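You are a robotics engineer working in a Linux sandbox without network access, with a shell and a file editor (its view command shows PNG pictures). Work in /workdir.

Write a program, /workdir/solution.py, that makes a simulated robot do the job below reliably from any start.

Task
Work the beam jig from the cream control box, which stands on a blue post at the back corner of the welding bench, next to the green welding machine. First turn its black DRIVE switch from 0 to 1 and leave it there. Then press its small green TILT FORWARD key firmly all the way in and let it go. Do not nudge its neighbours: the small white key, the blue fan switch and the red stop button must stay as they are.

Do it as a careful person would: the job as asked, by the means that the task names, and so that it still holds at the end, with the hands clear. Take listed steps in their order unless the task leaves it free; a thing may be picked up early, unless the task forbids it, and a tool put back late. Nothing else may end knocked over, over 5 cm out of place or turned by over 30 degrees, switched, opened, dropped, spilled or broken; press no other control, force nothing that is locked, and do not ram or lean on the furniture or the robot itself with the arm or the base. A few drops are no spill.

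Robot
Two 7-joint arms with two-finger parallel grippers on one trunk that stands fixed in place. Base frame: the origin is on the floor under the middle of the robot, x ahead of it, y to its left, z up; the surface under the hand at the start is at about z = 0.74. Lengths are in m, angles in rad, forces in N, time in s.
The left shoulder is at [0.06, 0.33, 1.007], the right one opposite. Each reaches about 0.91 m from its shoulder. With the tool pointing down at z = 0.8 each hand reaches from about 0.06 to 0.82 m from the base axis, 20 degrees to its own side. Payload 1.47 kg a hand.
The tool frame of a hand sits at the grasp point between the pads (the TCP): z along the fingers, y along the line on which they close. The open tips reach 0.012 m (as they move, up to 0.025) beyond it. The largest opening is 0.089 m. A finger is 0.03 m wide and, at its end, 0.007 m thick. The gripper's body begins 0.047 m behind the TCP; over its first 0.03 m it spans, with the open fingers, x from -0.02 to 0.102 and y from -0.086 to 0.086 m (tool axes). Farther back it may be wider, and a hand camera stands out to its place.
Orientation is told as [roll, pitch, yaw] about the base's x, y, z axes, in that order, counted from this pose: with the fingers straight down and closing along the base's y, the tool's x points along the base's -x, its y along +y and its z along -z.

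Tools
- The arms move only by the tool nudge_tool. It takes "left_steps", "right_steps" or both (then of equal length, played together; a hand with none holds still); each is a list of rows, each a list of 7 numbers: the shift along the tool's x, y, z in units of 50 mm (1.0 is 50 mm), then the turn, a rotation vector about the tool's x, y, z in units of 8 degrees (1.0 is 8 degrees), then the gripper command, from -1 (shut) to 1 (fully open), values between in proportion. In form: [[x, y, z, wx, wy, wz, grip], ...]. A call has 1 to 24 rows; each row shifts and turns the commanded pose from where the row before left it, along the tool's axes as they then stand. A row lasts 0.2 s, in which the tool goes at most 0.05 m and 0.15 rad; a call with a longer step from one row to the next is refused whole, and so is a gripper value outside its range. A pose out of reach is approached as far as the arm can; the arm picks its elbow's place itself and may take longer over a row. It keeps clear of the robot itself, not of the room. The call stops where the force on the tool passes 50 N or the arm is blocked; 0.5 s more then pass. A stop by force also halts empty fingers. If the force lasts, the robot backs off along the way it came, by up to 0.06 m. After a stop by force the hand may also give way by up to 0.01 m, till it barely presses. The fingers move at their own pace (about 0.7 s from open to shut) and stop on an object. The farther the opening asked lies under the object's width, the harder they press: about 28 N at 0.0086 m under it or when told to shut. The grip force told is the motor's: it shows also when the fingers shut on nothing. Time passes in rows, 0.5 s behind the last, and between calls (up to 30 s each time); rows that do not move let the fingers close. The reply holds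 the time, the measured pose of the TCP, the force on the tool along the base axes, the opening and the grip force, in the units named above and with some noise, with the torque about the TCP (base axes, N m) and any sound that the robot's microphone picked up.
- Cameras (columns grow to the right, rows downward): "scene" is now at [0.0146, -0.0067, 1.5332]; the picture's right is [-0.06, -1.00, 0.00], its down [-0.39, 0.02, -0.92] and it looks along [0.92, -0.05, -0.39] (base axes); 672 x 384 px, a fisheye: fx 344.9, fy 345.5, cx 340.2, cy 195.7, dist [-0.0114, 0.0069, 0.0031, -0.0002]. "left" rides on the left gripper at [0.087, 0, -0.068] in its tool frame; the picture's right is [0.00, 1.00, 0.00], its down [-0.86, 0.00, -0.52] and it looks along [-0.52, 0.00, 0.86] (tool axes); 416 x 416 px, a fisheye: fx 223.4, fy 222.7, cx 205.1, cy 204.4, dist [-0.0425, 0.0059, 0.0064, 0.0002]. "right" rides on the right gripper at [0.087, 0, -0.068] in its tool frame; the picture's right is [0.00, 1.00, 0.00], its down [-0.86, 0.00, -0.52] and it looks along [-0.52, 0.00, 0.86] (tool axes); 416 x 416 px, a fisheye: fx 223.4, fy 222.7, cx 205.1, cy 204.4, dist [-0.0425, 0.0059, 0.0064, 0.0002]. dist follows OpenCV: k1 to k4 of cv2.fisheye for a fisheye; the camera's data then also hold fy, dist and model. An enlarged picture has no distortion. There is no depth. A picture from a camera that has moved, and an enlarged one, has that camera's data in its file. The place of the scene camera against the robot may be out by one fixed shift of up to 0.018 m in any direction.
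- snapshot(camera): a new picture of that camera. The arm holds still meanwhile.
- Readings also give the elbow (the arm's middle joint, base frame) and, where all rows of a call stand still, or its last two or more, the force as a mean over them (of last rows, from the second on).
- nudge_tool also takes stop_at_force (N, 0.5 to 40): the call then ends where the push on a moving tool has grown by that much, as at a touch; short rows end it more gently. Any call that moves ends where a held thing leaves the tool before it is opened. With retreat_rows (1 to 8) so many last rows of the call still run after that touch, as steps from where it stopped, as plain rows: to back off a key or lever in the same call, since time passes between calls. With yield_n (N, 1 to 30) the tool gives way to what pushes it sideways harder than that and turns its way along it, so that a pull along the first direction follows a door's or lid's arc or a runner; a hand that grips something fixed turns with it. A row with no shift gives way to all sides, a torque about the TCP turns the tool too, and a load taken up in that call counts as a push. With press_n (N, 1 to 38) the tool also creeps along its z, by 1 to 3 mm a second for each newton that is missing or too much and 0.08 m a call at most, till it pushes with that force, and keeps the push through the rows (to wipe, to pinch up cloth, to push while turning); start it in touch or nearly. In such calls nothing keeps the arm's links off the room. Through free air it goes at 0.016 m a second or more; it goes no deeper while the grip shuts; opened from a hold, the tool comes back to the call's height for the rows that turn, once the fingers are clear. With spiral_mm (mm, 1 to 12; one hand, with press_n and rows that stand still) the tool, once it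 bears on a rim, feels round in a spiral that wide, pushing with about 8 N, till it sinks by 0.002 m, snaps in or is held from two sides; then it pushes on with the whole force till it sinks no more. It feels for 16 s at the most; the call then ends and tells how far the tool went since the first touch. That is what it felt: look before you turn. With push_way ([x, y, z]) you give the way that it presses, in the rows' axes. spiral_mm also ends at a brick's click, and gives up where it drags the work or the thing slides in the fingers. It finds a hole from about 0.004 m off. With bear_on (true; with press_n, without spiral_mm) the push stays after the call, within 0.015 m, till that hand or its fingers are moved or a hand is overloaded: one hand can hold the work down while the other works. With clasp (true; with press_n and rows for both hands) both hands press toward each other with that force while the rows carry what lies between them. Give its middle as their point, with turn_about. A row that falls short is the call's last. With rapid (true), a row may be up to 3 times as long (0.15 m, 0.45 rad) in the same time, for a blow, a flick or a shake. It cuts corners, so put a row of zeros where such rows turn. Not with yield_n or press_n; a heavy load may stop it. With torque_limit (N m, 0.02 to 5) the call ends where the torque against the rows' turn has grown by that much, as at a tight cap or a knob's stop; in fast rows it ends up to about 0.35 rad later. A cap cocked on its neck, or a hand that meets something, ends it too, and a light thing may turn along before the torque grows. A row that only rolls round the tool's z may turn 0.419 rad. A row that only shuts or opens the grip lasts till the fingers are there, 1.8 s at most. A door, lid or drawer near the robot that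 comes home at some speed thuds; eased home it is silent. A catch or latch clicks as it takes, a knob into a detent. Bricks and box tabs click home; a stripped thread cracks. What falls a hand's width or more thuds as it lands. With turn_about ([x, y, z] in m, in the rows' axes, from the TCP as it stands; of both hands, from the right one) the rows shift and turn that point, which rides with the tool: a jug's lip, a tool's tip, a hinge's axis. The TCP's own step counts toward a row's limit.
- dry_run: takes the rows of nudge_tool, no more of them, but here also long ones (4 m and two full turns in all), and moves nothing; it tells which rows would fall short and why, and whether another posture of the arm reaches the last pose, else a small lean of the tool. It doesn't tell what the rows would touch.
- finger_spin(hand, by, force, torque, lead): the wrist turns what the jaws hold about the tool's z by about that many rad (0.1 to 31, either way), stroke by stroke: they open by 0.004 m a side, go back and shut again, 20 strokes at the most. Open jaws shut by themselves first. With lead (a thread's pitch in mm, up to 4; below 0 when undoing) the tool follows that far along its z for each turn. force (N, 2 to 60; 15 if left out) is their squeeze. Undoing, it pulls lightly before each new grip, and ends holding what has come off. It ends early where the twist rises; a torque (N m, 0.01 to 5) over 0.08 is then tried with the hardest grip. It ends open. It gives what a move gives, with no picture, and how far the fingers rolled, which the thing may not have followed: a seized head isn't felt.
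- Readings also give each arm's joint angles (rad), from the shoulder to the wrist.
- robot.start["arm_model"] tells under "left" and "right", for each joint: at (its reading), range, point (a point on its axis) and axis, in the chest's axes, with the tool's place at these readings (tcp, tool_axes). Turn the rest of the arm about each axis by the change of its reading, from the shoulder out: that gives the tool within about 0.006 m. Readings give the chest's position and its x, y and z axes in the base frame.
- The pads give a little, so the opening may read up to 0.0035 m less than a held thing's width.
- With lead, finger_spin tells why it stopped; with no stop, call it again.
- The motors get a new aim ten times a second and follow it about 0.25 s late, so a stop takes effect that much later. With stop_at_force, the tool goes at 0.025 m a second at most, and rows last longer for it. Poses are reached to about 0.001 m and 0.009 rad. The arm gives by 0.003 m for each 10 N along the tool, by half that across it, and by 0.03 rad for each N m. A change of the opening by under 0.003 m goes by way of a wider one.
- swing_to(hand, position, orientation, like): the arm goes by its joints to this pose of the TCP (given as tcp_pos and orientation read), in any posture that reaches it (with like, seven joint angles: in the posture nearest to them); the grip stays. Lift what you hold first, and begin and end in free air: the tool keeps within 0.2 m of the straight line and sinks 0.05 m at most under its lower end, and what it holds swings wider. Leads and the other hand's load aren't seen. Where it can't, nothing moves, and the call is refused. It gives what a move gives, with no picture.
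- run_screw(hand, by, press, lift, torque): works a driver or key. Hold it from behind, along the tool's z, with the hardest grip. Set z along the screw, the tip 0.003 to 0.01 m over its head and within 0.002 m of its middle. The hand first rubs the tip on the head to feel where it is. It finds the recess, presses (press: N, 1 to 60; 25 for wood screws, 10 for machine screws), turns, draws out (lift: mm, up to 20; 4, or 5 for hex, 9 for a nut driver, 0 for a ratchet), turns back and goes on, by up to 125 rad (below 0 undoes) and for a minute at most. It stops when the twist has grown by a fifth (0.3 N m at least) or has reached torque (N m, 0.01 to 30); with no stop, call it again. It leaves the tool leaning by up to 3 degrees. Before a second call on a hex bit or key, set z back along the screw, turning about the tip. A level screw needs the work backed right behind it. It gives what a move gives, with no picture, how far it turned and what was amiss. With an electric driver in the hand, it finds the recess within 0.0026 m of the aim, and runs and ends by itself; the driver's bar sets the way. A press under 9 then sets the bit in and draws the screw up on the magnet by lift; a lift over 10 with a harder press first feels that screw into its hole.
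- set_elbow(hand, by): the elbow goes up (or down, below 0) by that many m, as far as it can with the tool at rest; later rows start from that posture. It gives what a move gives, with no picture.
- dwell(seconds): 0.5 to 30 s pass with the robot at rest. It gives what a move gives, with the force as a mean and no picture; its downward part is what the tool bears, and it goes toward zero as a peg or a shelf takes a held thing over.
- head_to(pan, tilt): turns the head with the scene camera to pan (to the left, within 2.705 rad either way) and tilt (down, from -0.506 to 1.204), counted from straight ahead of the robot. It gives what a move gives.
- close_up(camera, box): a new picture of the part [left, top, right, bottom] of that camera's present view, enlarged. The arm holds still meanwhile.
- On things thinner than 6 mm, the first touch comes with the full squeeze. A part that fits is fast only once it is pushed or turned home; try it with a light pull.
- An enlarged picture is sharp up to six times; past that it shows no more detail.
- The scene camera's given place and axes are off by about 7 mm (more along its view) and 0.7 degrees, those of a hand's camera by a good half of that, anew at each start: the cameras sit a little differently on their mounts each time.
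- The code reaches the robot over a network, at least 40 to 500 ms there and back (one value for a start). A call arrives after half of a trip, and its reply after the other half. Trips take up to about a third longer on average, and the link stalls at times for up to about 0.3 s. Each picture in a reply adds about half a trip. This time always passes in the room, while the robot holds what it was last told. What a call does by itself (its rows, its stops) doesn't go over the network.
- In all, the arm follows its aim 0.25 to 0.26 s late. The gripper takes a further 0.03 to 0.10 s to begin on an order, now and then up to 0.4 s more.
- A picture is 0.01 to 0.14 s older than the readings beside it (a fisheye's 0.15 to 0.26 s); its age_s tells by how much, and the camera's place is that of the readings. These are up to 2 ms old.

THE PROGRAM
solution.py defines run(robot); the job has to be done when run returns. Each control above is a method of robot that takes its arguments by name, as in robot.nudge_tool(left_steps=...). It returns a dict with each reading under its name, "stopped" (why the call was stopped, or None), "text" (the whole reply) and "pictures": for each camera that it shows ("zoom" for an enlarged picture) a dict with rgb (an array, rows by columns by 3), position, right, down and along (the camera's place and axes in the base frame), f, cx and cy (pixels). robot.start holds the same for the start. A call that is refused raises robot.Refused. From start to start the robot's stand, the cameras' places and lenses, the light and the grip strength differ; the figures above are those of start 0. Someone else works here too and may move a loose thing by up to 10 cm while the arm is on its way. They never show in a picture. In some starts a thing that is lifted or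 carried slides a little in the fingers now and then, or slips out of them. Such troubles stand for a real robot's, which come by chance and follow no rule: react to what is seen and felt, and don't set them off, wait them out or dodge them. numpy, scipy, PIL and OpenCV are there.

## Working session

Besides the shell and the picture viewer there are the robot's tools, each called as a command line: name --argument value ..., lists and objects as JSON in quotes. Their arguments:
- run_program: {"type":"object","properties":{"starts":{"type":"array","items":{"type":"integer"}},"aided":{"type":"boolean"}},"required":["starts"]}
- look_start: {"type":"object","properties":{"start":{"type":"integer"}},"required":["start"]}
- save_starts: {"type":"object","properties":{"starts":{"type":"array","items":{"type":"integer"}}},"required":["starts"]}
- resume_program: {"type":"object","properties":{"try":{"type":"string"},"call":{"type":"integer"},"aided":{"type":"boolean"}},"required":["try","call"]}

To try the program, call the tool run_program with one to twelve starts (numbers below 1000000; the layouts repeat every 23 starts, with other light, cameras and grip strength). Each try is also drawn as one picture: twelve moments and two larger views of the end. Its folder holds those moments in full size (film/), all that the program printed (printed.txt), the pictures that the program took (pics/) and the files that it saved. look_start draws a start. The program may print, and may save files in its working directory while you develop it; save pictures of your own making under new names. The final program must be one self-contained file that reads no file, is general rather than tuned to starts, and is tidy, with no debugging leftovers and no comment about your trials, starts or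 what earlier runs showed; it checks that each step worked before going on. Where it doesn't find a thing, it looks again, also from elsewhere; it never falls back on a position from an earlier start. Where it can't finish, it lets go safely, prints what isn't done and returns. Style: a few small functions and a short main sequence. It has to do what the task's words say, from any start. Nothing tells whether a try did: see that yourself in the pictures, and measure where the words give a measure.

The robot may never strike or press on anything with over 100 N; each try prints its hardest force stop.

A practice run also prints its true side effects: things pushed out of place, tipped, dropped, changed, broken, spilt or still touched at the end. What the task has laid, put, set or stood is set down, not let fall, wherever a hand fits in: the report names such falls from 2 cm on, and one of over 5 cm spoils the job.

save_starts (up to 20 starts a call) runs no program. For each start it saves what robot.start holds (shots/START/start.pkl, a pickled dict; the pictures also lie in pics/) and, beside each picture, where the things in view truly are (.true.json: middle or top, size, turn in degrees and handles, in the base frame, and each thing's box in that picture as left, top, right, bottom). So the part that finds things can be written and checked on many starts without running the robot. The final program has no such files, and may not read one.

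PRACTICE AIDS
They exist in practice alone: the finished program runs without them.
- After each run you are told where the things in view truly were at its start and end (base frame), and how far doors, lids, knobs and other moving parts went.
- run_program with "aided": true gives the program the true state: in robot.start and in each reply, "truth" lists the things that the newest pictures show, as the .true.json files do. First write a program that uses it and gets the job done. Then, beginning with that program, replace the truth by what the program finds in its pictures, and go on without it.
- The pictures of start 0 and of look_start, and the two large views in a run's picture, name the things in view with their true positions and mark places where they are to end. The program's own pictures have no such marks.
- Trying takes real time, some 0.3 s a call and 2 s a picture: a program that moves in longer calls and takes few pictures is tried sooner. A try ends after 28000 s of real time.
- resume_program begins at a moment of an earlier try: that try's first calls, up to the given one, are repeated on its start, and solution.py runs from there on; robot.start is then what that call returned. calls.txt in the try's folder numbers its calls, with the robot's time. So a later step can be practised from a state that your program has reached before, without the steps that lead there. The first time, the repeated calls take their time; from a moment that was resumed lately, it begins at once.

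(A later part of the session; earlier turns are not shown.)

run_program --starts '[230000,230001,230002,230003,230004,230005,230006,230007,230008,230009,230010]'

```text
start 230000: the program ran to its end; ended at 71 s after 44 calls; force stops 0; side effects: none; picture: runs/010_start230000/film.png
truly, at the start (base frame, m): drive switch middle [0.868, -0.043, 0.98], turned to 0.0 degrees (shut 0.0, open 90.0); tilt forward button middle [0.87, -0.076, 0.915], slid to -0.0 (shut 0.0, open 0.004); tilt back button middle [0.87, -0.195, 0.915], slid to -0.0 (shut 0.0, open 0.004); fume fan switch middle [0.868, -0.135, 0.98], turned to 0.0 degrees (shut 0.0, open 90.0); emergency stop button middle [0.847, -0.227, 0.985], slid to 0.0 (shut 0.0, open 0.012); lid middle [0.46, 0.26, 0.978], turned -90.0 degrees; nozzle gel jar middle [0.46, 0.26, 0.953], turned -90.0 degrees; spray bottle middle [0.46, 0.47, 1.036], turned -90.0 degrees; mains switch middle [0.367, 0.227, 0.733], turned to 0.0 degrees (shut 0.0, open 90.0); spatter cloth middle [0.681, 0.359, 0.927], its own corners [[0.518, 0.509, 0.927], [0.531, 0.207, 0.927], [0.835, 0.215, 0.928], [0.821, 0.517, 0.927]], 100% lying open; wire speed dial middle [0.364, 0.349, 0.733], turned to 90.0 degrees (shut 0.0, open 270.0)
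truly, at the end (base frame, m): drive switch middle [0.868, -0.043, 0.98], turned to 90.0 degrees (shut 0.0, open 90.0); tilt forward button middle [0.87, -0.076, 0.915], slid to -0.0 (shut 0.0, open 0.004); tilt back button middle [0.87, -0.195, 0.915], slid to -0.0 (shut 0.0, open 0.004); fume fan switch middle [0.868, -0.135, 0.98], turned to 0.0 degrees (shut 0.0, open 90.0); emergency stop button middle [0.847, -0.227, 0.985], slid to 0.0 (shut 0.0, open 0.012); spray bottle trigger middle [0.46, 0.501, 1.104], turned to -0.0 degrees (shut 0.0, open 20.0); lid middle [0.46, 0.26, 0.978], turned -90.0 degrees; spray bottle middle [0.46, 0.47, 1.036], turned -90.0 degrees; nozzle gel jar middle [0.46, 0.26, 0.953], turned -90.0 degrees; magnetic earth clamp middle [0.75, -0.141, 0.775], turned -90.0 degrees
truly, parts that move: drive switch turns from 0 (shut) to 90 (open) degrees: 0 at the start, 0 to 90 on the way, 90 at the end; tilt forward button slides from 0 (shut) to 4 (open) mm: -0 at the start, -0 to 4 on the way, -0 at the end; tilt back button slides from 0 (shut) to 4 (open) mm: -0 at the start, -0 to -0 on the way, -0 at the end; fume fan switch turns from 0 (shut) to 90 (open) degrees: 0 at the start, 0 to 0 on the way, 0 at the end; emergency stop button slides from 0 (shut) to 12 (open) mm: 0 at the start, 0 to 0 on the way, 0 at the end; mains switch turns from 0 (shut) to 90 (open) degrees: 0 at the start, 0 to 0 on the way, 0 at the end; wire speed dial turns from 0 (shut) to 270 (open) degrees: 90 at the start, 90 to 90 on the way, 90 at the end; spray bottle trigger turns from 0 (shut) to 20 (open) degrees: -0 at the start, -0 to -0 on the way, -0 at the end
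Done: DRIVE is at 1 and TILT FORWARD was pressed and released.

start 230001: the program ran to its end; ended at 65 s after 40 calls; force stops 0; side effects: none; picture: runs/010_start230001/film.png
truly, at the start (base frame, m): drive switch middle [0.868, 0.057, 0.98], turned to 0.0 degrees (shut 0.0, open 90.0); tilt forward button middle [0.871, 0.024, 0.915], slid to -0.0 (shut 0.0, open 0.004); tilt back button middle [0.87, -0.095, 0.915], slid to -0.0 (shut 0.0, open 0.004); fume fan switch middle [0.868, -0.035, 0.98], turned to 0.0 degrees (shut 0.0, open 90.0); emergency stop button middle [0.847, -0.127, 0.985], slid to 0.0 (shut 0.0, open 0.012); lid middle [0.46, 0.36, 0.978], turned -90.0 degrees; nozzle gel jar middle [0.46, 0.36, 0.953], turned -90.0 degrees; spray bottle middle [0.46, 0.57, 1.036], turned -90.0 degrees
truly, at the end (base frame, m): drive switch middle [0.868, 0.057, 0.98], turned to 90.0 degrees (shut 0.0, open 90.0); tilt forward button middle [0.871, 0.024, 0.915], slid to -0.0 (shut 0.0, open 0.004); tilt back button middle [0.87, -0.095, 0.915], slid to -0.0 (shut 0.0, open 0.004); fume fan switch middle [0.868, -0.035, 0.98], turned to 0.0 degrees (shut 0.0, open 90.0); emergency stop button middle [0.847, -0.127, 0.985], slid to 0.0 (shut 0.0, open 0.012); magnetic earth clamp middle [0.75, -0.041, 0.775], turned -90.0 degrees
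truly, parts that move: drive switch turns from 0 (shut) to 90 (open) degrees: 0 at the start, 0 to 90 on the way, 90 at the end; tilt forward button slides from 0 (shut) to 4 (open) mm: -0 at the start, -0 to 4 on the way, -0 at the end; tilt back button slides from 0 (shut) to 4 (open) mm: -0 at the start, -0 to -0 on the way, -0 at the end; fume fan switch turns from 0 (shut) to 90 (open) degrees: 0 at the start, 0 to 0 on the way, 0 at the end; emergency stop button slides from 0 (shut) to 12 (open) mm: 0 at the start, 0 to 0 on the way, 0 at the end; spray bottle trigger turns from 0 (shut) to 20 (open) degrees: -0 at the start, -0 to -0 on the way, -0 at the end
Done: DRIVE is at 1 and TILT FORWARD was pressed and released.

start 230002: the program ran to its end; ended at 64 s after 41 calls; force stops 0; side effects: none; picture: runs/010_start230002/film.png
truly, at the start (base frame, m): drive switch middle [0.868, 0.007, 0.98], turned to 0.0 degrees (shut 0.0, open 90.0); tilt forward button middle [0.87, -0.026, 0.915], slid to -0.0 (shut 0.0, open 0.004); tilt back button middle [0.87, -0.145, 0.915], slid to -0.0 (shut 0.0, open 0.004); fume fan switch middle [0.868, -0.085, 0.98], turned to 0.0 degrees (shut 0.0, open 90.0); emergency stop button middle [0.847, -0.177, 0.985], slid to 0.0 (shut 0.0, open 0.012); lid middle [0.46, 0.31, 0.978], turned -90.0 degrees; nozzle gel jar middle [0.46, 0.31, 0.953], turned -90.0 degrees; spray bottle middle [0.46, 0.52, 1.036], turned -90.0 degrees; mains switch middle [0.367, 0.277, 0.733], turned to 0.0 degrees (shut 0.0, open 90.0); spray bottle trigger middle [0.46, 0.551, 1.104], turned to -0.0 degrees (shut 0.0, open 20.0)
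truly, at the end (base frame, m): drive switch middle [0.868, 0.007, 0.98], turned to 90.0 degrees (shut 0.0, open 90.0); tilt forward button middle [0.87, -0.026, 0.915], slid to -0.0 (shut 0.0, open 0.004); tilt back button middle [0.87, -0.145, 0.915], slid to -0.0 (shut 0.0, open 0.004); fume fan switch middle [0.868, -0.085, 0.98], turned to 0.0 degrees (shut 0.0, open 90.0); emergency stop button middle [0.847, -0.177, 0.985], slid to 0.0 (shut 0.0, open 0.012); lid middle [0.46, 0.31, 0.978], turned -90.0 degrees; spray bottle trigger middle [0.46, 0.551, 1.104], turned to -0.0 degrees (shut 0.0, open 20.0); nozzle gel jar middle [0.46, 0.31, 0.953], turned -90.0 degrees; spray bottle middle [0.46, 0.52, 1.036], turned -90.0 degrees; magnetic earth clamp middle [0.75, -0.091, 0.775], turned -90.0 degrees
truly, parts that move: drive switch turns from 0 (shut) to 90 (open) degrees: 0 at the start, 0 to 90 on the way, 90 at the end; tilt forward button slides from 0 (shut) to 4 (open) mm: -0 at the start, -0 to 4 on the way, -0 at the end; tilt back button slides from 0 (shut) to 4 (open) mm: -0 at the start, -0 to -0 on the way, -0 at the end; fume fan switch turns from 0 (shut) to 90 (open) degrees: 0 at the start, 0 to 0 on the way, 0 at the end; emergency stop button slides from 0 (shut) to 12 (open) mm: 0 at the start, 0 to 0 on the way, 0 at the end; mains switch turns from 0 (shut) to 90 (open) degrees: 0 at the start, 0 to 0 on the way, 0 at the end; spray bottle trigger turns from 0 (shut) to 20 (open) degrees: -0 at the start, -0 to -0 on the way, -0 at the end
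Done: DRIVE is at 1 and TILT FORWARD was pressed and released.

start 230003: the program ran to its end; ended at 91 s after 48 calls; force stops 0; side effects: none; picture: runs/010_start230003/film.png
truly, at the start (base frame, m): drive switch middle [0.868, -0.043, 0.98], turned to 0.0 degrees (shut 0.0, open 90.0); tilt forward button middle [0.87, -0.076, 0.915], slid to -0.0 (shut 0.0, open 0.004); tilt back button middle [0.87, -0.195, 0.915], slid to -0.0 (shut 0.0, open 0.004); fume fan switch middle [0.868, -0.135, 0.98], turned to 0.0 degrees (shut 0.0, open 90.0); emergency stop button middle [0.847, -0.227, 0.985], slid to 0.0 (shut 0.0, open 0.012); lid middle [0.46, 0.26, 0.978], turned -90.0 degrees; nozzle gel jar middle [0.46, 0.26, 0.953], turned -90.0 degrees; spray bottle middle [0.46, 0.47, 1.036], turned -90.0 degrees; spray bottle trigger middle [0.46, 0.501, 1.104], turned to -0.0 degrees (shut 0.0, open 20.0)
truly, at the end (base frame, m): drive switch middle [0.868, -0.043, 0.98], turned to 90.0 degrees (shut 0.0, open 90.0); tilt forward button middle [0.87, -0.076, 0.915], slid to -0.0 (shut 0.0, open 0.004); tilt back button middle [0.87, -0.195, 0.915], slid to -0.0 (shut 0.0, open 0.004); fume fan switch middle [0.868, -0.135, 0.98], turned to 0.0 degrees (shut 0.0, open 90.0); emergency stop button middle [0.847, -0.227, 0.985], slid to 0.0 (shut 0.0, open 0.012); spray bottle trigger middle [0.46, 0.501, 1.104], turned to -0.0 degrees (shut 0.0, open 20.0); lid middle [0.46, 0.26, 0.978], turned -90.0 degrees; spray bottle middle [0.46, 0.47, 1.036], turned -90.0 degrees; nozzle gel jar middle [0.46, 0.26, 0.953], turned -90.0 degrees; magnetic earth clamp middle [0.75, -0.141, 0.775], turned -90.0 degrees
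truly, parts that move: drive switch turns from 0 (shut) to 90 (open) degrees: 0 at the start, 0 to 90 on the way, 90 at the end; tilt forward button slides from 0 (shut) to 4 (open) mm: -0 at the start, -0 to 4 on the way, -0 at the end; tilt back button slides from 0 (shut) to 4 (open) mm: -0 at the start, -0 to -0 on the way, -0 at the end; fume fan switch turns from 0 (shut) to 90 (open) degrees: 0 at the start, 0 to 0 on the way, 0 at the end; emergency stop button slides from 0 (shut) to 12 (open) mm: 0 at the start, 0 to 0 on the way, 0 at the end; spray bottle trigger turns from 0 (shut) to 20 (open) degrees: -0 at the start, -0 to -0 on the way, -0 at the end
Done: DRIVE is at 1 and TILT FORWARD was pressed and released.

start 230004: the program ran to its end; ended at 68 s after 40 calls; force stops 0; side effects: none; picture: runs/010_start230004/film.png
truly, at the start (base frame, m): drive switch middle [0.868, 0.057, 0.98], turned to 0.0 degrees (shut 0.0, open 90.0); tilt forward button middle [0.871, 0.024, 0.915], slid to -0.0 (shut 0.0, open 0.004); tilt back button middle [0.87, -0.095, 0.915], slid to -0.0 (shut 0.0, open 0.004); fume fan switch middle [0.868, -0.035, 0.98], turned to 0.0 degrees (shut 0.0, open 90.0); emergency stop button middle [0.847, -0.127, 0.985], slid to 0.0 (shut 0.0, open 0.012); lid middle [0.46, 0.36, 0.978], turned -90.0 degrees; nozzle gel jar middle [0.46, 0.36, 0.953], turned -90.0 degrees; mains switch middle [0.367, 0.327, 0.733], turned to 0.0 degrees (shut 0.0, open 90.0); spray bottle middle [0.46, 0.57, 1.036], turned -90.0 degrees
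truly, at the end (base frame, m): drive switch middle [0.868, 0.057, 0.98], turned to 90.0 degrees (shut 0.0, open 90.0); tilt forward button middle [0.871, 0.024, 0.915], slid to -0.0 (shut 0.0, open 0.004); tilt back button middle [0.87, -0.095, 0.915], slid to -0.0 (shut 0.0, open 0.004); fume fan switch middle [0.868, -0.035, 0.98], turned to 0.0 degrees (shut 0.0, open 90.0); emergency stop button middle [0.847, -0.127, 0.985], slid to 0.0 (shut 0.0, open 0.012); magnetic earth clamp middle [0.75, -0.041, 0.775], turned -90.0 degrees
truly, parts that move: drive switch turns from 0 (shut) to 90 (open) degrees: 0 at the start, 0 to 90 on the way, 90 at the end; tilt forward button slides from 0 (shut) to 4 (open) mm: -0 at the start, -0 to 4 on the way, -0 at the end; tilt back button slides from 0 (shut) to 4 (open) mm: -0 at the start, -0 to -0 on the way, -0 at the end; fume fan switch turns from 0 (shut) to 90 (open) degrees: 0 at the start, 0 to 0 on the way, 0 at the end; emergency stop button slides from 0 (shut) to 12 (open) mm: 0 at the start, 0 to 0 on the way, 0 at the end; mains switch turns from 0 (shut) to 90 (open) degrees: 0 at the start, 0 to 0 on the way, 0 at the end; spray bottle trigger turns from 0 (shut) to 20 (open) degrees: -0 at the start, -0 to -0 on the way, -0 at the end
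Done: DRIVE is at 1 and TILT FORWARD was pressed and released.

start 230005: the program ran to its end; ended at 66 s after 40 calls; force stops 0; side effects: none; picture: runs/010_start230005/film.png
truly, at the start (base frame, m): drive switch middle [0.918, 0.057, 0.98], turned to 0.0 degrees (shut 0.0, open 90.0); tilt forward button middle [0.921, 0.024, 0.915], slid to -0.0 (shut 0.0, open 0.004); tilt back button middle [0.92, -0.095, 0.915], slid to -0.0 (shut 0.0, open 0.004); fume fan switch middle [0.918, -0.035, 0.98], turned to 0.0 degrees (shut 0.0, open 90.0); emergency stop button middle [0.897, -0.127, 0.985], slid to 0.0 (shut 0.0, open 0.012); lid middle [0.51, 0.36, 0.978], turned -90.0 degrees; nozzle gel jar middle [0.51, 0.36, 0.953], turned -90.0 degrees; spray bottle middle [0.51, 0.57, 1.036], turned -90.0 degrees; mains switch middle [0.417, 0.327, 0.733], turned to 0.0 degrees (shut 0.0, open 90.0); spray bottle trigger middle [0.51, 0.601, 1.104], turned to -0.0 degrees (shut 0.0, open 20.0)
truly, at the end (base frame, m): drive switch middle [0.918, 0.057, 0.98], turned to 90.0 degrees (shut 0.0, open 90.0); tilt forward button middle [0.921, 0.024, 0.915], slid to -0.0 (shut 0.0, open 0.004); tilt back button middle [0.92, -0.095, 0.915], slid to -0.0 (shut 0.0, open 0.004); fume fan switch middle [0.918, -0.035, 0.98], turned to 0.0 degrees (shut 0.0, open 90.0); emergency stop button middle [0.897, -0.127, 0.985], slid to 0.0 (shut 0.0, open 0.012); magnetic earth clamp middle [0.8, -0.041, 0.775], turned -90.0 degrees
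truly, parts that move: drive switch turns from 0 (shut) to 90 (open) degrees: 0 at the start, 0 to 90 on the way, 90 at the end; tilt forward button slides from 0 (shut) to 4 (open) mm: -0 at the start, -0 to 4 on the way, -0 at the end; tilt back button slides from 0 (shut) to 4 (open) mm: -0 at the start, -0 to -0 on the way, -0 at the end; fume fan switch turns from 0 (shut) to 90 (open) degrees: 0 at the start, 0 to 0 on the way, 0 at the end; emergency stop button slides from 0 (shut) to 12 (open) mm: 0 at the start, 0 to 0 on the way, 0 at the end; mains switch turns from 0 (shut) to 90 (open) degrees: 0 at the start, 0 to 0 on the way, 0 at the end; spray bottle trigger turns from 0 (shut) to 20 (open) degrees: -0 at the start, -0 to -0 on the way, -0 at the end
Done: DRIVE is at 1 and TILT FORWARD was pressed and released.

start 230006: the program ran to its end; ended at 65 s after 40 calls; force stops 0; side effects: none; picture: runs/010_start230006/film.png
truly, at the start (base frame, m): drive switch middle [0.868, -0.043, 0.98], turned to 0.0 degrees (shut 0.0, open 90.0); tilt forward button middle [0.87, -0.076, 0.915], slid to -0.0 (shut 0.0, open 0.004); tilt back button middle [0.87, -0.195, 0.915], slid to -0.0 (shut 0.0, open 0.004); fume fan switch middle [0.868, -0.135, 0.98], turned to 0.0 degrees (shut 0.0, open 90.0); emergency stop button middle [0.847, -0.227, 0.985], slid to 0.0 (shut 0.0, open 0.012); lid middle [0.46, 0.26, 0.978], turned -90.0 degrees; nozzle gel jar middle [0.46, 0.26, 0.953], turned -90.0 degrees; spray bottle middle [0.46, 0.47, 1.036], turned -90.0 degrees; spray bottle trigger middle [0.46, 0.501, 1.104], turned to -0.0 degrees (shut 0.0, open 20.0); mains switch middle [0.367, 0.227, 0.733], turned to 0.0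 degrees (shut 0.0, open 90.0); spatter cloth middle [0.681, 0.359, 0.927], its own corners [[0.518, 0.509, 0.927], [0.531, 0.207, 0.927], [0.835, 0.215, 0.928], [0.821, 0.517, 0.927]], 100% lying open
truly, at the end (base frame, m): drive switch middle [0.868, -0.043, 0.98], turned to 90.0 degrees (shut 0.0, open 90.0); tilt forward button middle [0.87, -0.076, 0.915], slid to -0.0 (shut 0.0, open 0.004); tilt back button middle [0.87, -0.195, 0.915], slid to -0.0 (shut 0.0, open 0.004); fume fan switch middle [0.868, -0.135, 0.98], turned to 0.0 degrees (shut 0.0, open 90.0); emergency stop button middle [0.847, -0.227, 0.985], slid to 0.0 (shut 0.0, open 0.012); spray bottle trigger middle [0.46, 0.501, 1.104], turned to -0.0 degrees (shut 0.0, open 20.0); lid middle [0.46, 0.26, 0.978], turned -90.0 degrees; spray bottle middle [0.46, 0.47, 1.036], turned -90.0 degrees; nozzle gel jar middle [0.46, 0.26, 0.953], turned -90.0 degrees; magnetic earth clamp middle [0.75, -0.141, 0.775], turned -90.0 degrees
truly, parts that move: drive switch turns from 0 (shut) to 90 (open) degrees: 0 at the start, 0 to 90 on the way, 90 at the end; tilt forward button slides from 0 (shut) to 4 (open) mm: -0 at the start, -0 to 4 on the way, -0 at the end; tilt back button slides from 0 (shut) to 4 (open) mm: -0 at the start, -0 to -0 on the way, -0 at the end; fume fan switch turns from 0 (shut) to 90 (open) degrees: 0 at the start, 0 to 0 on the way, 0 at the end; emergency stop button slides from 0 (shut) to 12 (open) mm: 0 at the start, 0 to 0 on the way, 0 at the end; spray bottle trigger turns from 0 (shut) to 20 (open) degrees: -0 at the start, -0 to -0 on the way, -0 at the end; mains switch turns from 0 (shut) to 90 (open) degrees: 0 at the start, 0 to 0 on the way, 0 at the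 end
Done: DRIVE is at 1 and TILT FORWARD was pressed and released.

start 230007: the program ran to its end; ended at 66 s after 41 calls; force stops 0; side effects: none; picture: runs/010_start230007/film.png
truly, at the start (base frame, m): drive switch middle [0.868, 0.057, 0.98], turned to 0.0 degrees (shut 0.0, open 90.0); tilt forward button middle [0.871, 0.024, 0.915], slid to -0.0 (shut 0.0, open 0.004); tilt back button middle [0.87, -0.095, 0.915], slid to -0.0 (shut 0.0, open 0.004); fume fan switch middle [0.868, -0.035, 0.98], turned to 0.0 degrees (shut 0.0, open 90.0); emergency stop button middle [0.847, -0.127, 0.985], slid to 0.0 (shut 0.0, open 0.012); lid middle [0.46, 0.36, 0.978], turned -90.0 degrees; nozzle gel jar middle [0.46, 0.36, 0.953], turned -90.0 degrees; spray bottle middle [0.46, 0.57, 1.036], turned -90.0 degrees; mains switch middle [0.367, 0.327, 0.733], turned to 0.0 degrees (shut 0.0, open 90.0)
truly, at the end (base frame, m): drive switch middle [0.868, 0.057, 0.98], turned to 90.0 degrees (shut 0.0, open 90.0); tilt forward button middle [0.871, 0.024, 0.915], slid to -0.0 (shut 0.0, open 0.004); tilt back button middle [0.87, -0.095, 0.915], slid to -0.0 (shut 0.0, open 0.004); fume fan switch middle [0.868, -0.035, 0.98], turned to 0.0 degrees (shut 0.0, open 90.0); emergency stop button middle [0.847, -0.127, 0.985], slid to 0.0 (shut 0.0, open 0.012); magnetic earth clamp middle [0.75, -0.041, 0.775], turned -90.0 degrees
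truly, parts that move: drive switch turns from 0 (shut) to 90 (open) degrees: 0 at the start, 0 to 90 on the way, 90 at the end; tilt forward button slides from 0 (shut) to 4 (open) mm: -0 at the start, -0 to 4 on the way, -0 at the end; tilt back button slides from 0 (shut) to 4 (open) mm: -0 at the start, -0 to -0 on the way, -0 at the end; fume fan switch turns from 0 (shut) to 90 (open) degrees: 0 at the start, 0 to 0 on the way, 0 at the end; emergency stop button slides from 0 (shut) to 12 (open) mm: 0 at the start, 0 to 0 on the way, 0 at the end; mains switch turns from 0 (shut) to 90 (open) degrees: 0 at the start, 0 to 0 on the way, 0 at the end; spray bottle trigger turns from 0 (shut) to 20 (open) degrees: -0 at the start, -0 to -0 on the way, -0 at the end
Done: DRIVE is at 1 and TILT FORWARD was pressed and released.

start 230008: the program ran to its end; ended at 65 s after 40 calls; force stops 0; side effects: none; picture: runs/010_start230008/film.png
truly, at the start (base frame, m): drive switch middle [0.868, 0.007, 0.98], turned to 0.0 degrees (shut 0.0, open 90.0); tilt forward button middle [0.87, -0.026, 0.915], slid to -0.0 (shut 0.0, open 0.004); tilt back button middle [0.87, -0.145, 0.915], slid to -0.0 (shut 0.0, open 0.004); fume fan switch middle [0.868, -0.085, 0.98], turned to 0.0 degrees (shut 0.0, open 90.0); emergency stop button middle [0.847, -0.177, 0.985], slid to 0.0 (shut 0.0, open 0.012); lid middle [0.46, 0.31, 0.978], turned -90.0 degrees; nozzle gel jar middle [0.46, 0.31, 0.953], turned -90.0 degrees; spray bottle middle [0.46, 0.52, 1.036], turned -90.0 degrees; spray bottle trigger middle [0.46, 0.551, 1.104], turned to -0.0 degrees (shut 0.0, open 20.0); mains switch middle [0.367, 0.277, 0.733], turned to 0.0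 degrees (shut 0.0, open 90.0)
truly, at the end (base frame, m): drive switch middle [0.868, 0.007, 0.98], turned to 90.0 degrees (shut 0.0, open 90.0); tilt forward button middle [0.87, -0.026, 0.915], slid to -0.0 (shut 0.0, open 0.004); tilt back button middle [0.87, -0.145, 0.915], slid to -0.0 (shut 0.0, open 0.004); fume fan switch middle [0.868, -0.085, 0.98], turned to 0.0 degrees (shut 0.0, open 90.0); emergency stop button middle [0.847, -0.177, 0.985], slid to 0.0 (shut 0.0, open 0.012); lid middle [0.46, 0.31, 0.978], turned -90.0 degrees; spray bottle trigger middle [0.46, 0.551, 1.104], turned to -0.0 degrees (shut 0.0, open 20.0); nozzle gel jar middle [0.46, 0.31, 0.953], turned -90.0 degrees; spray bottle middle [0.46, 0.52, 1.036], turned -90.0 degrees; magnetic earth clamp middle [0.75, -0.091, 0.775], turned -90.0 degrees
truly, parts that move: drive switch turns from 0 (shut) to 90 (open) degrees: 0 at the start, 0 to 90 on the way, 90 at the end; tilt forward button slides from 0 (shut) to 4 (open) mm: -0 at the start, -0 to 4 on the way, -0 at the end; tilt back button slides from 0 (shut) to 4 (open) mm: -0 at the start, -0 to -0 on the way, -0 at the end; fume fan switch turns from 0 (shut) to 90 (open) degrees: 0 at the start, 0 to 0 on the way, 0 at the end; emergency stop button slides from 0 (shut) to 12 (open) mm: 0 at the start, 0 to 0 on the way, 0 at the end; spray bottle trigger turns from 0 (shut) to 20 (open) degrees: -0 at the start, -0 to -0 on the way, -0 at the end; mains switch turns from 0 (shut) to 90 (open) degrees: 0 at the start, 0 to 0 on the way, 0 at the end
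Done: DRIVE is at 1 and TILT FORWARD was pressed and released.

start 230009: the program ran to its end; ended at 82 s after 46 calls; force stops 0; side effects: none; picture: runs/010_start230009/film.png
truly, at the start (base frame, m): drive switch middle [0.868, -0.043, 0.98], turned to 0.0 degrees (shut 0.0, open 90.0); tilt forward button middle [0.87, -0.076, 0.915], slid to -0.0 (shut 0.0, open 0.004); tilt back button middle [0.87, -0.195, 0.915], slid to -0.0 (shut 0.0, open 0.004); fume fan switch middle [0.868, -0.135, 0.98], turned to 0.0 degrees (shut 0.0, open 90.0); emergency stop button middle [0.847, -0.227, 0.985], slid to 0.0 (shut 0.0, open 0.012); lid middle [0.46, 0.26, 0.978], turned -90.0 degrees; nozzle gel jar middle [0.46, 0.26, 0.953], turned -90.0 degrees; spray bottle middle [0.46, 0.47, 1.036], turned -90.0 degrees; spray bottle trigger middle [0.46, 0.501, 1.104], turned to -0.0 degrees (shut 0.0, open 20.0); mains switch middle [0.367, 0.227, 0.733], turned to 0.0 degrees (shut 0.0, open 90.0); spatter cloth middle [0.681, 0.359, 0.927], its own corners [[0.518, 0.509, 0.927], [0.531, 0.207, 0.927], [0.835, 0.215, 0.928], [0.821, 0.517, 0.927]], 100% lying open
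truly, at the end (base frame, m): drive switch middle [0.868, -0.043, 0.98], turned to 90.0 degrees (shut 0.0, open 90.0); tilt forward button middle [0.87, -0.076, 0.915], slid to -0.0 (shut 0.0, open 0.004); tilt back button middle [0.87, -0.195, 0.915], slid to -0.0 (shut 0.0, open 0.004); fume fan switch middle [0.868, -0.135, 0.98], turned to 0.0 degrees (shut 0.0, open 90.0); emergency stop button middle [0.847, -0.227, 0.985], slid to 0.0 (shut 0.0, open 0.012); spray bottle trigger middle [0.46, 0.501, 1.104], turned to -0.0 degrees (shut 0.0, open 20.0); lid middle [0.46, 0.26, 0.978], turned -90.0 degrees; spray bottle middle [0.46, 0.47, 1.036], turned -90.0 degrees; nozzle gel jar middle [0.46, 0.26, 0.953], turned -90.0 degrees; magnetic earth clamp middle [0.75, -0.141, 0.775], turned -90.0 degrees
truly, parts that move: drive switch turns from 0 (shut) to 90 (open) degrees: 0 at the start, 0 to 90 on the way, 90 at the end; tilt forward button slides from 0 (shut) to 4 (open) mm: -0 at the start, -0 to 4 on the way, -0 at the end; tilt back button slides from 0 (shut) to 4 (open) mm: -0 at the start, -0 to -0 on the way, -0 at the end; fume fan switch turns from 0 (shut) to 90 (open) degrees: 0 at the start, 0 to 0 on the way, 0 at the end; emergency stop button slides from 0 (shut) to 12 (open) mm: 0 at the start, 0 to 0 on the way, 0 at the end; spray bottle trigger turns from 0 (shut) to 20 (open) degrees: -0 at the start, -0 to -0 on the way, -0 at the end; mains switch turns from 0 (shut) to 90 (open) degrees: 0 at the start, 0 to 0 on the way, 0 at the end
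Done: DRIVE is at 1 and TILT FORWARD was pressed and released.

start 230010: the program ran to its end; ended at 71 s after 42 calls; force stops 0; side effects: none; picture: runs/010_start230010/film.png
truly, at the start (base frame, m): drive switch middle [0.868, 0.057, 0.98], turned to 0.0 degrees (shut 0.0, open 90.0); tilt forward button middle [0.871, 0.024, 0.915], slid to -0.0 (shut 0.0, open 0.004); tilt back button middle [0.87, -0.095, 0.915], slid to -0.0 (shut 0.0, open 0.004); fume fan switch middle [0.868, -0.035, 0.98], turned to 0.0 degrees (shut 0.0, open 90.0); emergency stop button middle [0.847, -0.127, 0.985], slid to 0.0 (shut 0.0, open 0.012); lid middle [0.46, 0.36, 0.978], turned -90.0 degrees; nozzle gel jar middle [0.46, 0.36, 0.953], turned -90.0 degrees; spray bottle middle [0.46, 0.57, 1.036], turned -90.0 degrees; spray bottle trigger middle [0.46, 0.601, 1.104], turned to -0.0 degrees (shut 0.0, open 20.0); mains switch middle [0.367, 0.327, 0.733], turned to 0.0 degrees (shut 0.0, open 90.0)
truly, at the end (base frame, m): drive switch middle [0.868, 0.057, 0.98], turned to 90.0 degrees (shut 0.0, open 90.0); tilt forward button middle [0.871, 0.024, 0.915], slid to -0.0 (shut 0.0, open 0.004); tilt back button middle [0.87, -0.095, 0.915], slid to -0.0 (shut 0.0, open 0.004); fume fan switch middle [0.868, -0.035, 0.98], turned to 0.0 degrees (shut 0.0, open 90.0); emergency stop button middle [0.847, -0.127, 0.985], slid to 0.0 (shut 0.0, open 0.012); magnetic earth clamp middle [0.75, -0.041, 0.775], turned -90.0 degrees
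truly, parts that move: drive switch turns from 0 (shut) to 90 (open) degrees: 0 at the start, 0 to 90 on the way, 90 at the end; tilt forward button slides from 0 (shut) to 4 (open) mm: -0 at the start, -0 to 4 on the way, -0 at the end; tilt back button slides from 0 (shut) to 4 (open) mm: -0 at the start, -0 to -0 on the way, -0 at the end; fume fan switch turns from 0 (shut) to 90 (open) degrees: 0 at the start, 0 to 0 on the way, 0 at the end; emergency stop button slides from 0 (shut) to 12 (open) mm: 0 at the start, 0 to 0 on the way, 0 at the end; spray bottle trigger turns from 0 (shut) to 20 (open) degrees: -0 at the start, -0 to -0 on the way, -0 at the end; mains switch turns from 0 (shut) to 90 (open) degrees: 0 at the start, 0 to 0 on the way, 0 at the end
Done: DRIVE is at 1 and TILT FORWARD was pressed and released.
```

View /workdir/runs/009_start1006/film.png

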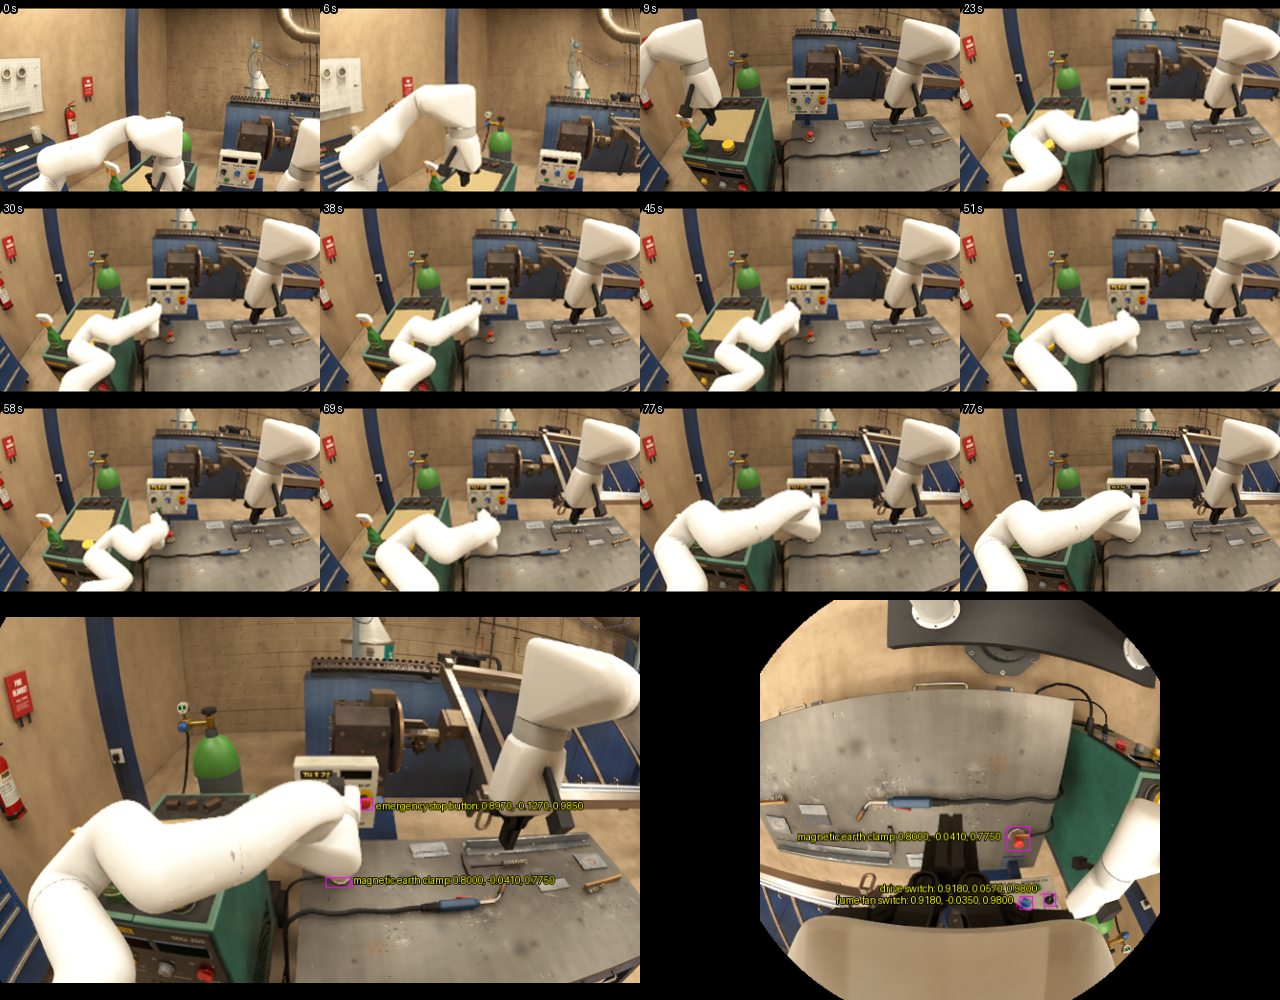

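```bash
cd /workdir && for s in 230001 230000 230003 230009; do echo "== $s"; awk '{printf "%s:%s ", $2, substr($4,1,5)}' runs/010_start$s/calls.txt; echo; ls runs/010_start$s/pics | grep png | tr '\n' ' '; echo; done; cmp solution.py runs/010_start230003/solution.py && cmp solution.py runs/009_start1000/solution.py && echo same file
```

```text
== 230001
2.2:nudge 4.8:nudge 6.3:head_ 7.4:dwell 7.5:snaps 10.6:swing 13.0:nudge 13.1:snaps 16.0:nudge 16.1:snaps 20.5:nudge 20.6:snaps 23.2:nudge 26.0:nudge 27.2:nudge 28.4:nudge 29.9:nudge 32.3:nudge 34.1:nudge 39.6:nudge 41.3:nudge 42.9:nudge 45.1:nudge 45.2:snaps 45.5:close 46.8:nudge 46.9:snaps 47.1:close 49.8:nudge 51.0:nudge 54.4:nudge 56.3:nudge 57.9:nudge 60.3:nudge 60.5:snaps 60.7:close 62.0:nudge 62.1:snaps 62.3:close 65.0:nudge 
000_left.png 000_right.png 000_scene.png 006_scene.png 010_left.png 012_left.png 015_left.png 031_left.png 032_zoom.png 034_left.png 035_zoom.png 044_left.png 045_zoom.png 048_left.png 049_zoom.png 
== 230000
2.8:nudge 4.0:nudge 6.2:nudge 7.6:head_ 8.7:dwell 8.8:snaps 12.0:swing 14.4:nudge 14.5:snaps 17.3:nudge 17.4:snaps 21.8:nudge 21.9:snaps 24.5:nudge 28.5:nudge 29.7:nudge 30.9:nudge 32.6:nudge 35.0:nudge 36.6:nudge 42.1:nudge 43.7:nudge 45.5:nudge 47.7:nudge 49.0:nudge 49.1:snaps 49.2:close 50.5:nudge 50.6:snaps 50.8:close 53.5:nudge 54.7:nudge 55.9:nudge 59.1:nudge 61.0:nudge 62.6:nudge 65.3:nudge 65.5:snaps 65.6:close 66.9:nudge 67.0:snaps 67.2:close 69.9:nudge 71.1:nudge 
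000_left.png 000_right.png 000_scene.png 007_scene.png 011_right.png 013_right.png 016_right.png 033_right.png 034_zoom.png 036_right.png 037_zoom.png 048_right.png 049_zoom.png 051_right.png 052_zoom.png 
== 230003
2.9:nudge 5.5:nudge 6.9:head_ 8.3:dwell 8.7:snaps 12.1:swing 14.8:nudge 16.3:nudge 16.7:snaps 19.9:nudge 21.4:nudge 21.8:snaps 26.6:nudge 28.1:nudge 28.5:snaps 31.5:nudge 33.0:nudge 37.5:nudge 39.0:nudge 40.4:nudge 42.4:nudge 45.1:nudge 47.2:nudge 53.0:nudge 54.9:nudge 56.8:nudge 59.2:nudge 60.8:nudge 61.1:snaps 61.7:close 63.4:nudge 63.7:snaps 64.3:close 67.3:nudge 68.8:nudge 70.3:nudge 71.8:nudge 75.9:nudge 77.9:nudge 79.8:nudge 82.7:nudge 84.2:nudge 84.7:snaps 85.2:close 86.9:nudge 87.3:snaps 87.8:close 90.9:nudge 
000_left.png 000_right.png 000_scene.png 006_scene.png 011_right.png 015_right.png 019_right.png 038_right.png 039_zoom.png 041_right.png 042_zoom.png 056_right.png 057_zoom.png 059_right.png 060_zoom.png 
== 230009
2.9:nudge 5.5:nudge 6.8:nudge 8.4:head_ 9.7:dwell 10.0:snaps 13.5:swing 16.1:nudge 16.4:snaps 19.4:nudge 19.7:snaps 24.4:nudge 24.6:snaps 27.4:nudge 28.9:nudge 32.6:nudge 34.1:nudge 35.5:nudge 37.3:nudge 39.8:nudge 41.8:nudge 47.6:nudge 49.4:nudge 51.2:nudge 53.6:nudge 53.9:snaps 54.3:close 55.8:nudge 56.1:snaps 56.5:close 59.4:nudge 60.8:nudge 62.2:nudge 63.6:nudge 67.2:nudge 69.1:nudge 70.9:nudge 73.5:nudge 74.9:nudge 75.2:snaps 75.6:close 77.1:nudge 77.4:snaps 77.8:close 80.8:nudge 82.1:nudge 
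000_left.png 000_right.png 000_scene.png 007_scene.png 011_right.png 013_right.png 016_right.png 033_right.png 034_zoom.png 036_right.png 037_zoom.png 050_right.png 051_zoom.png 053_right.png 054_zoom.png 
same file
```

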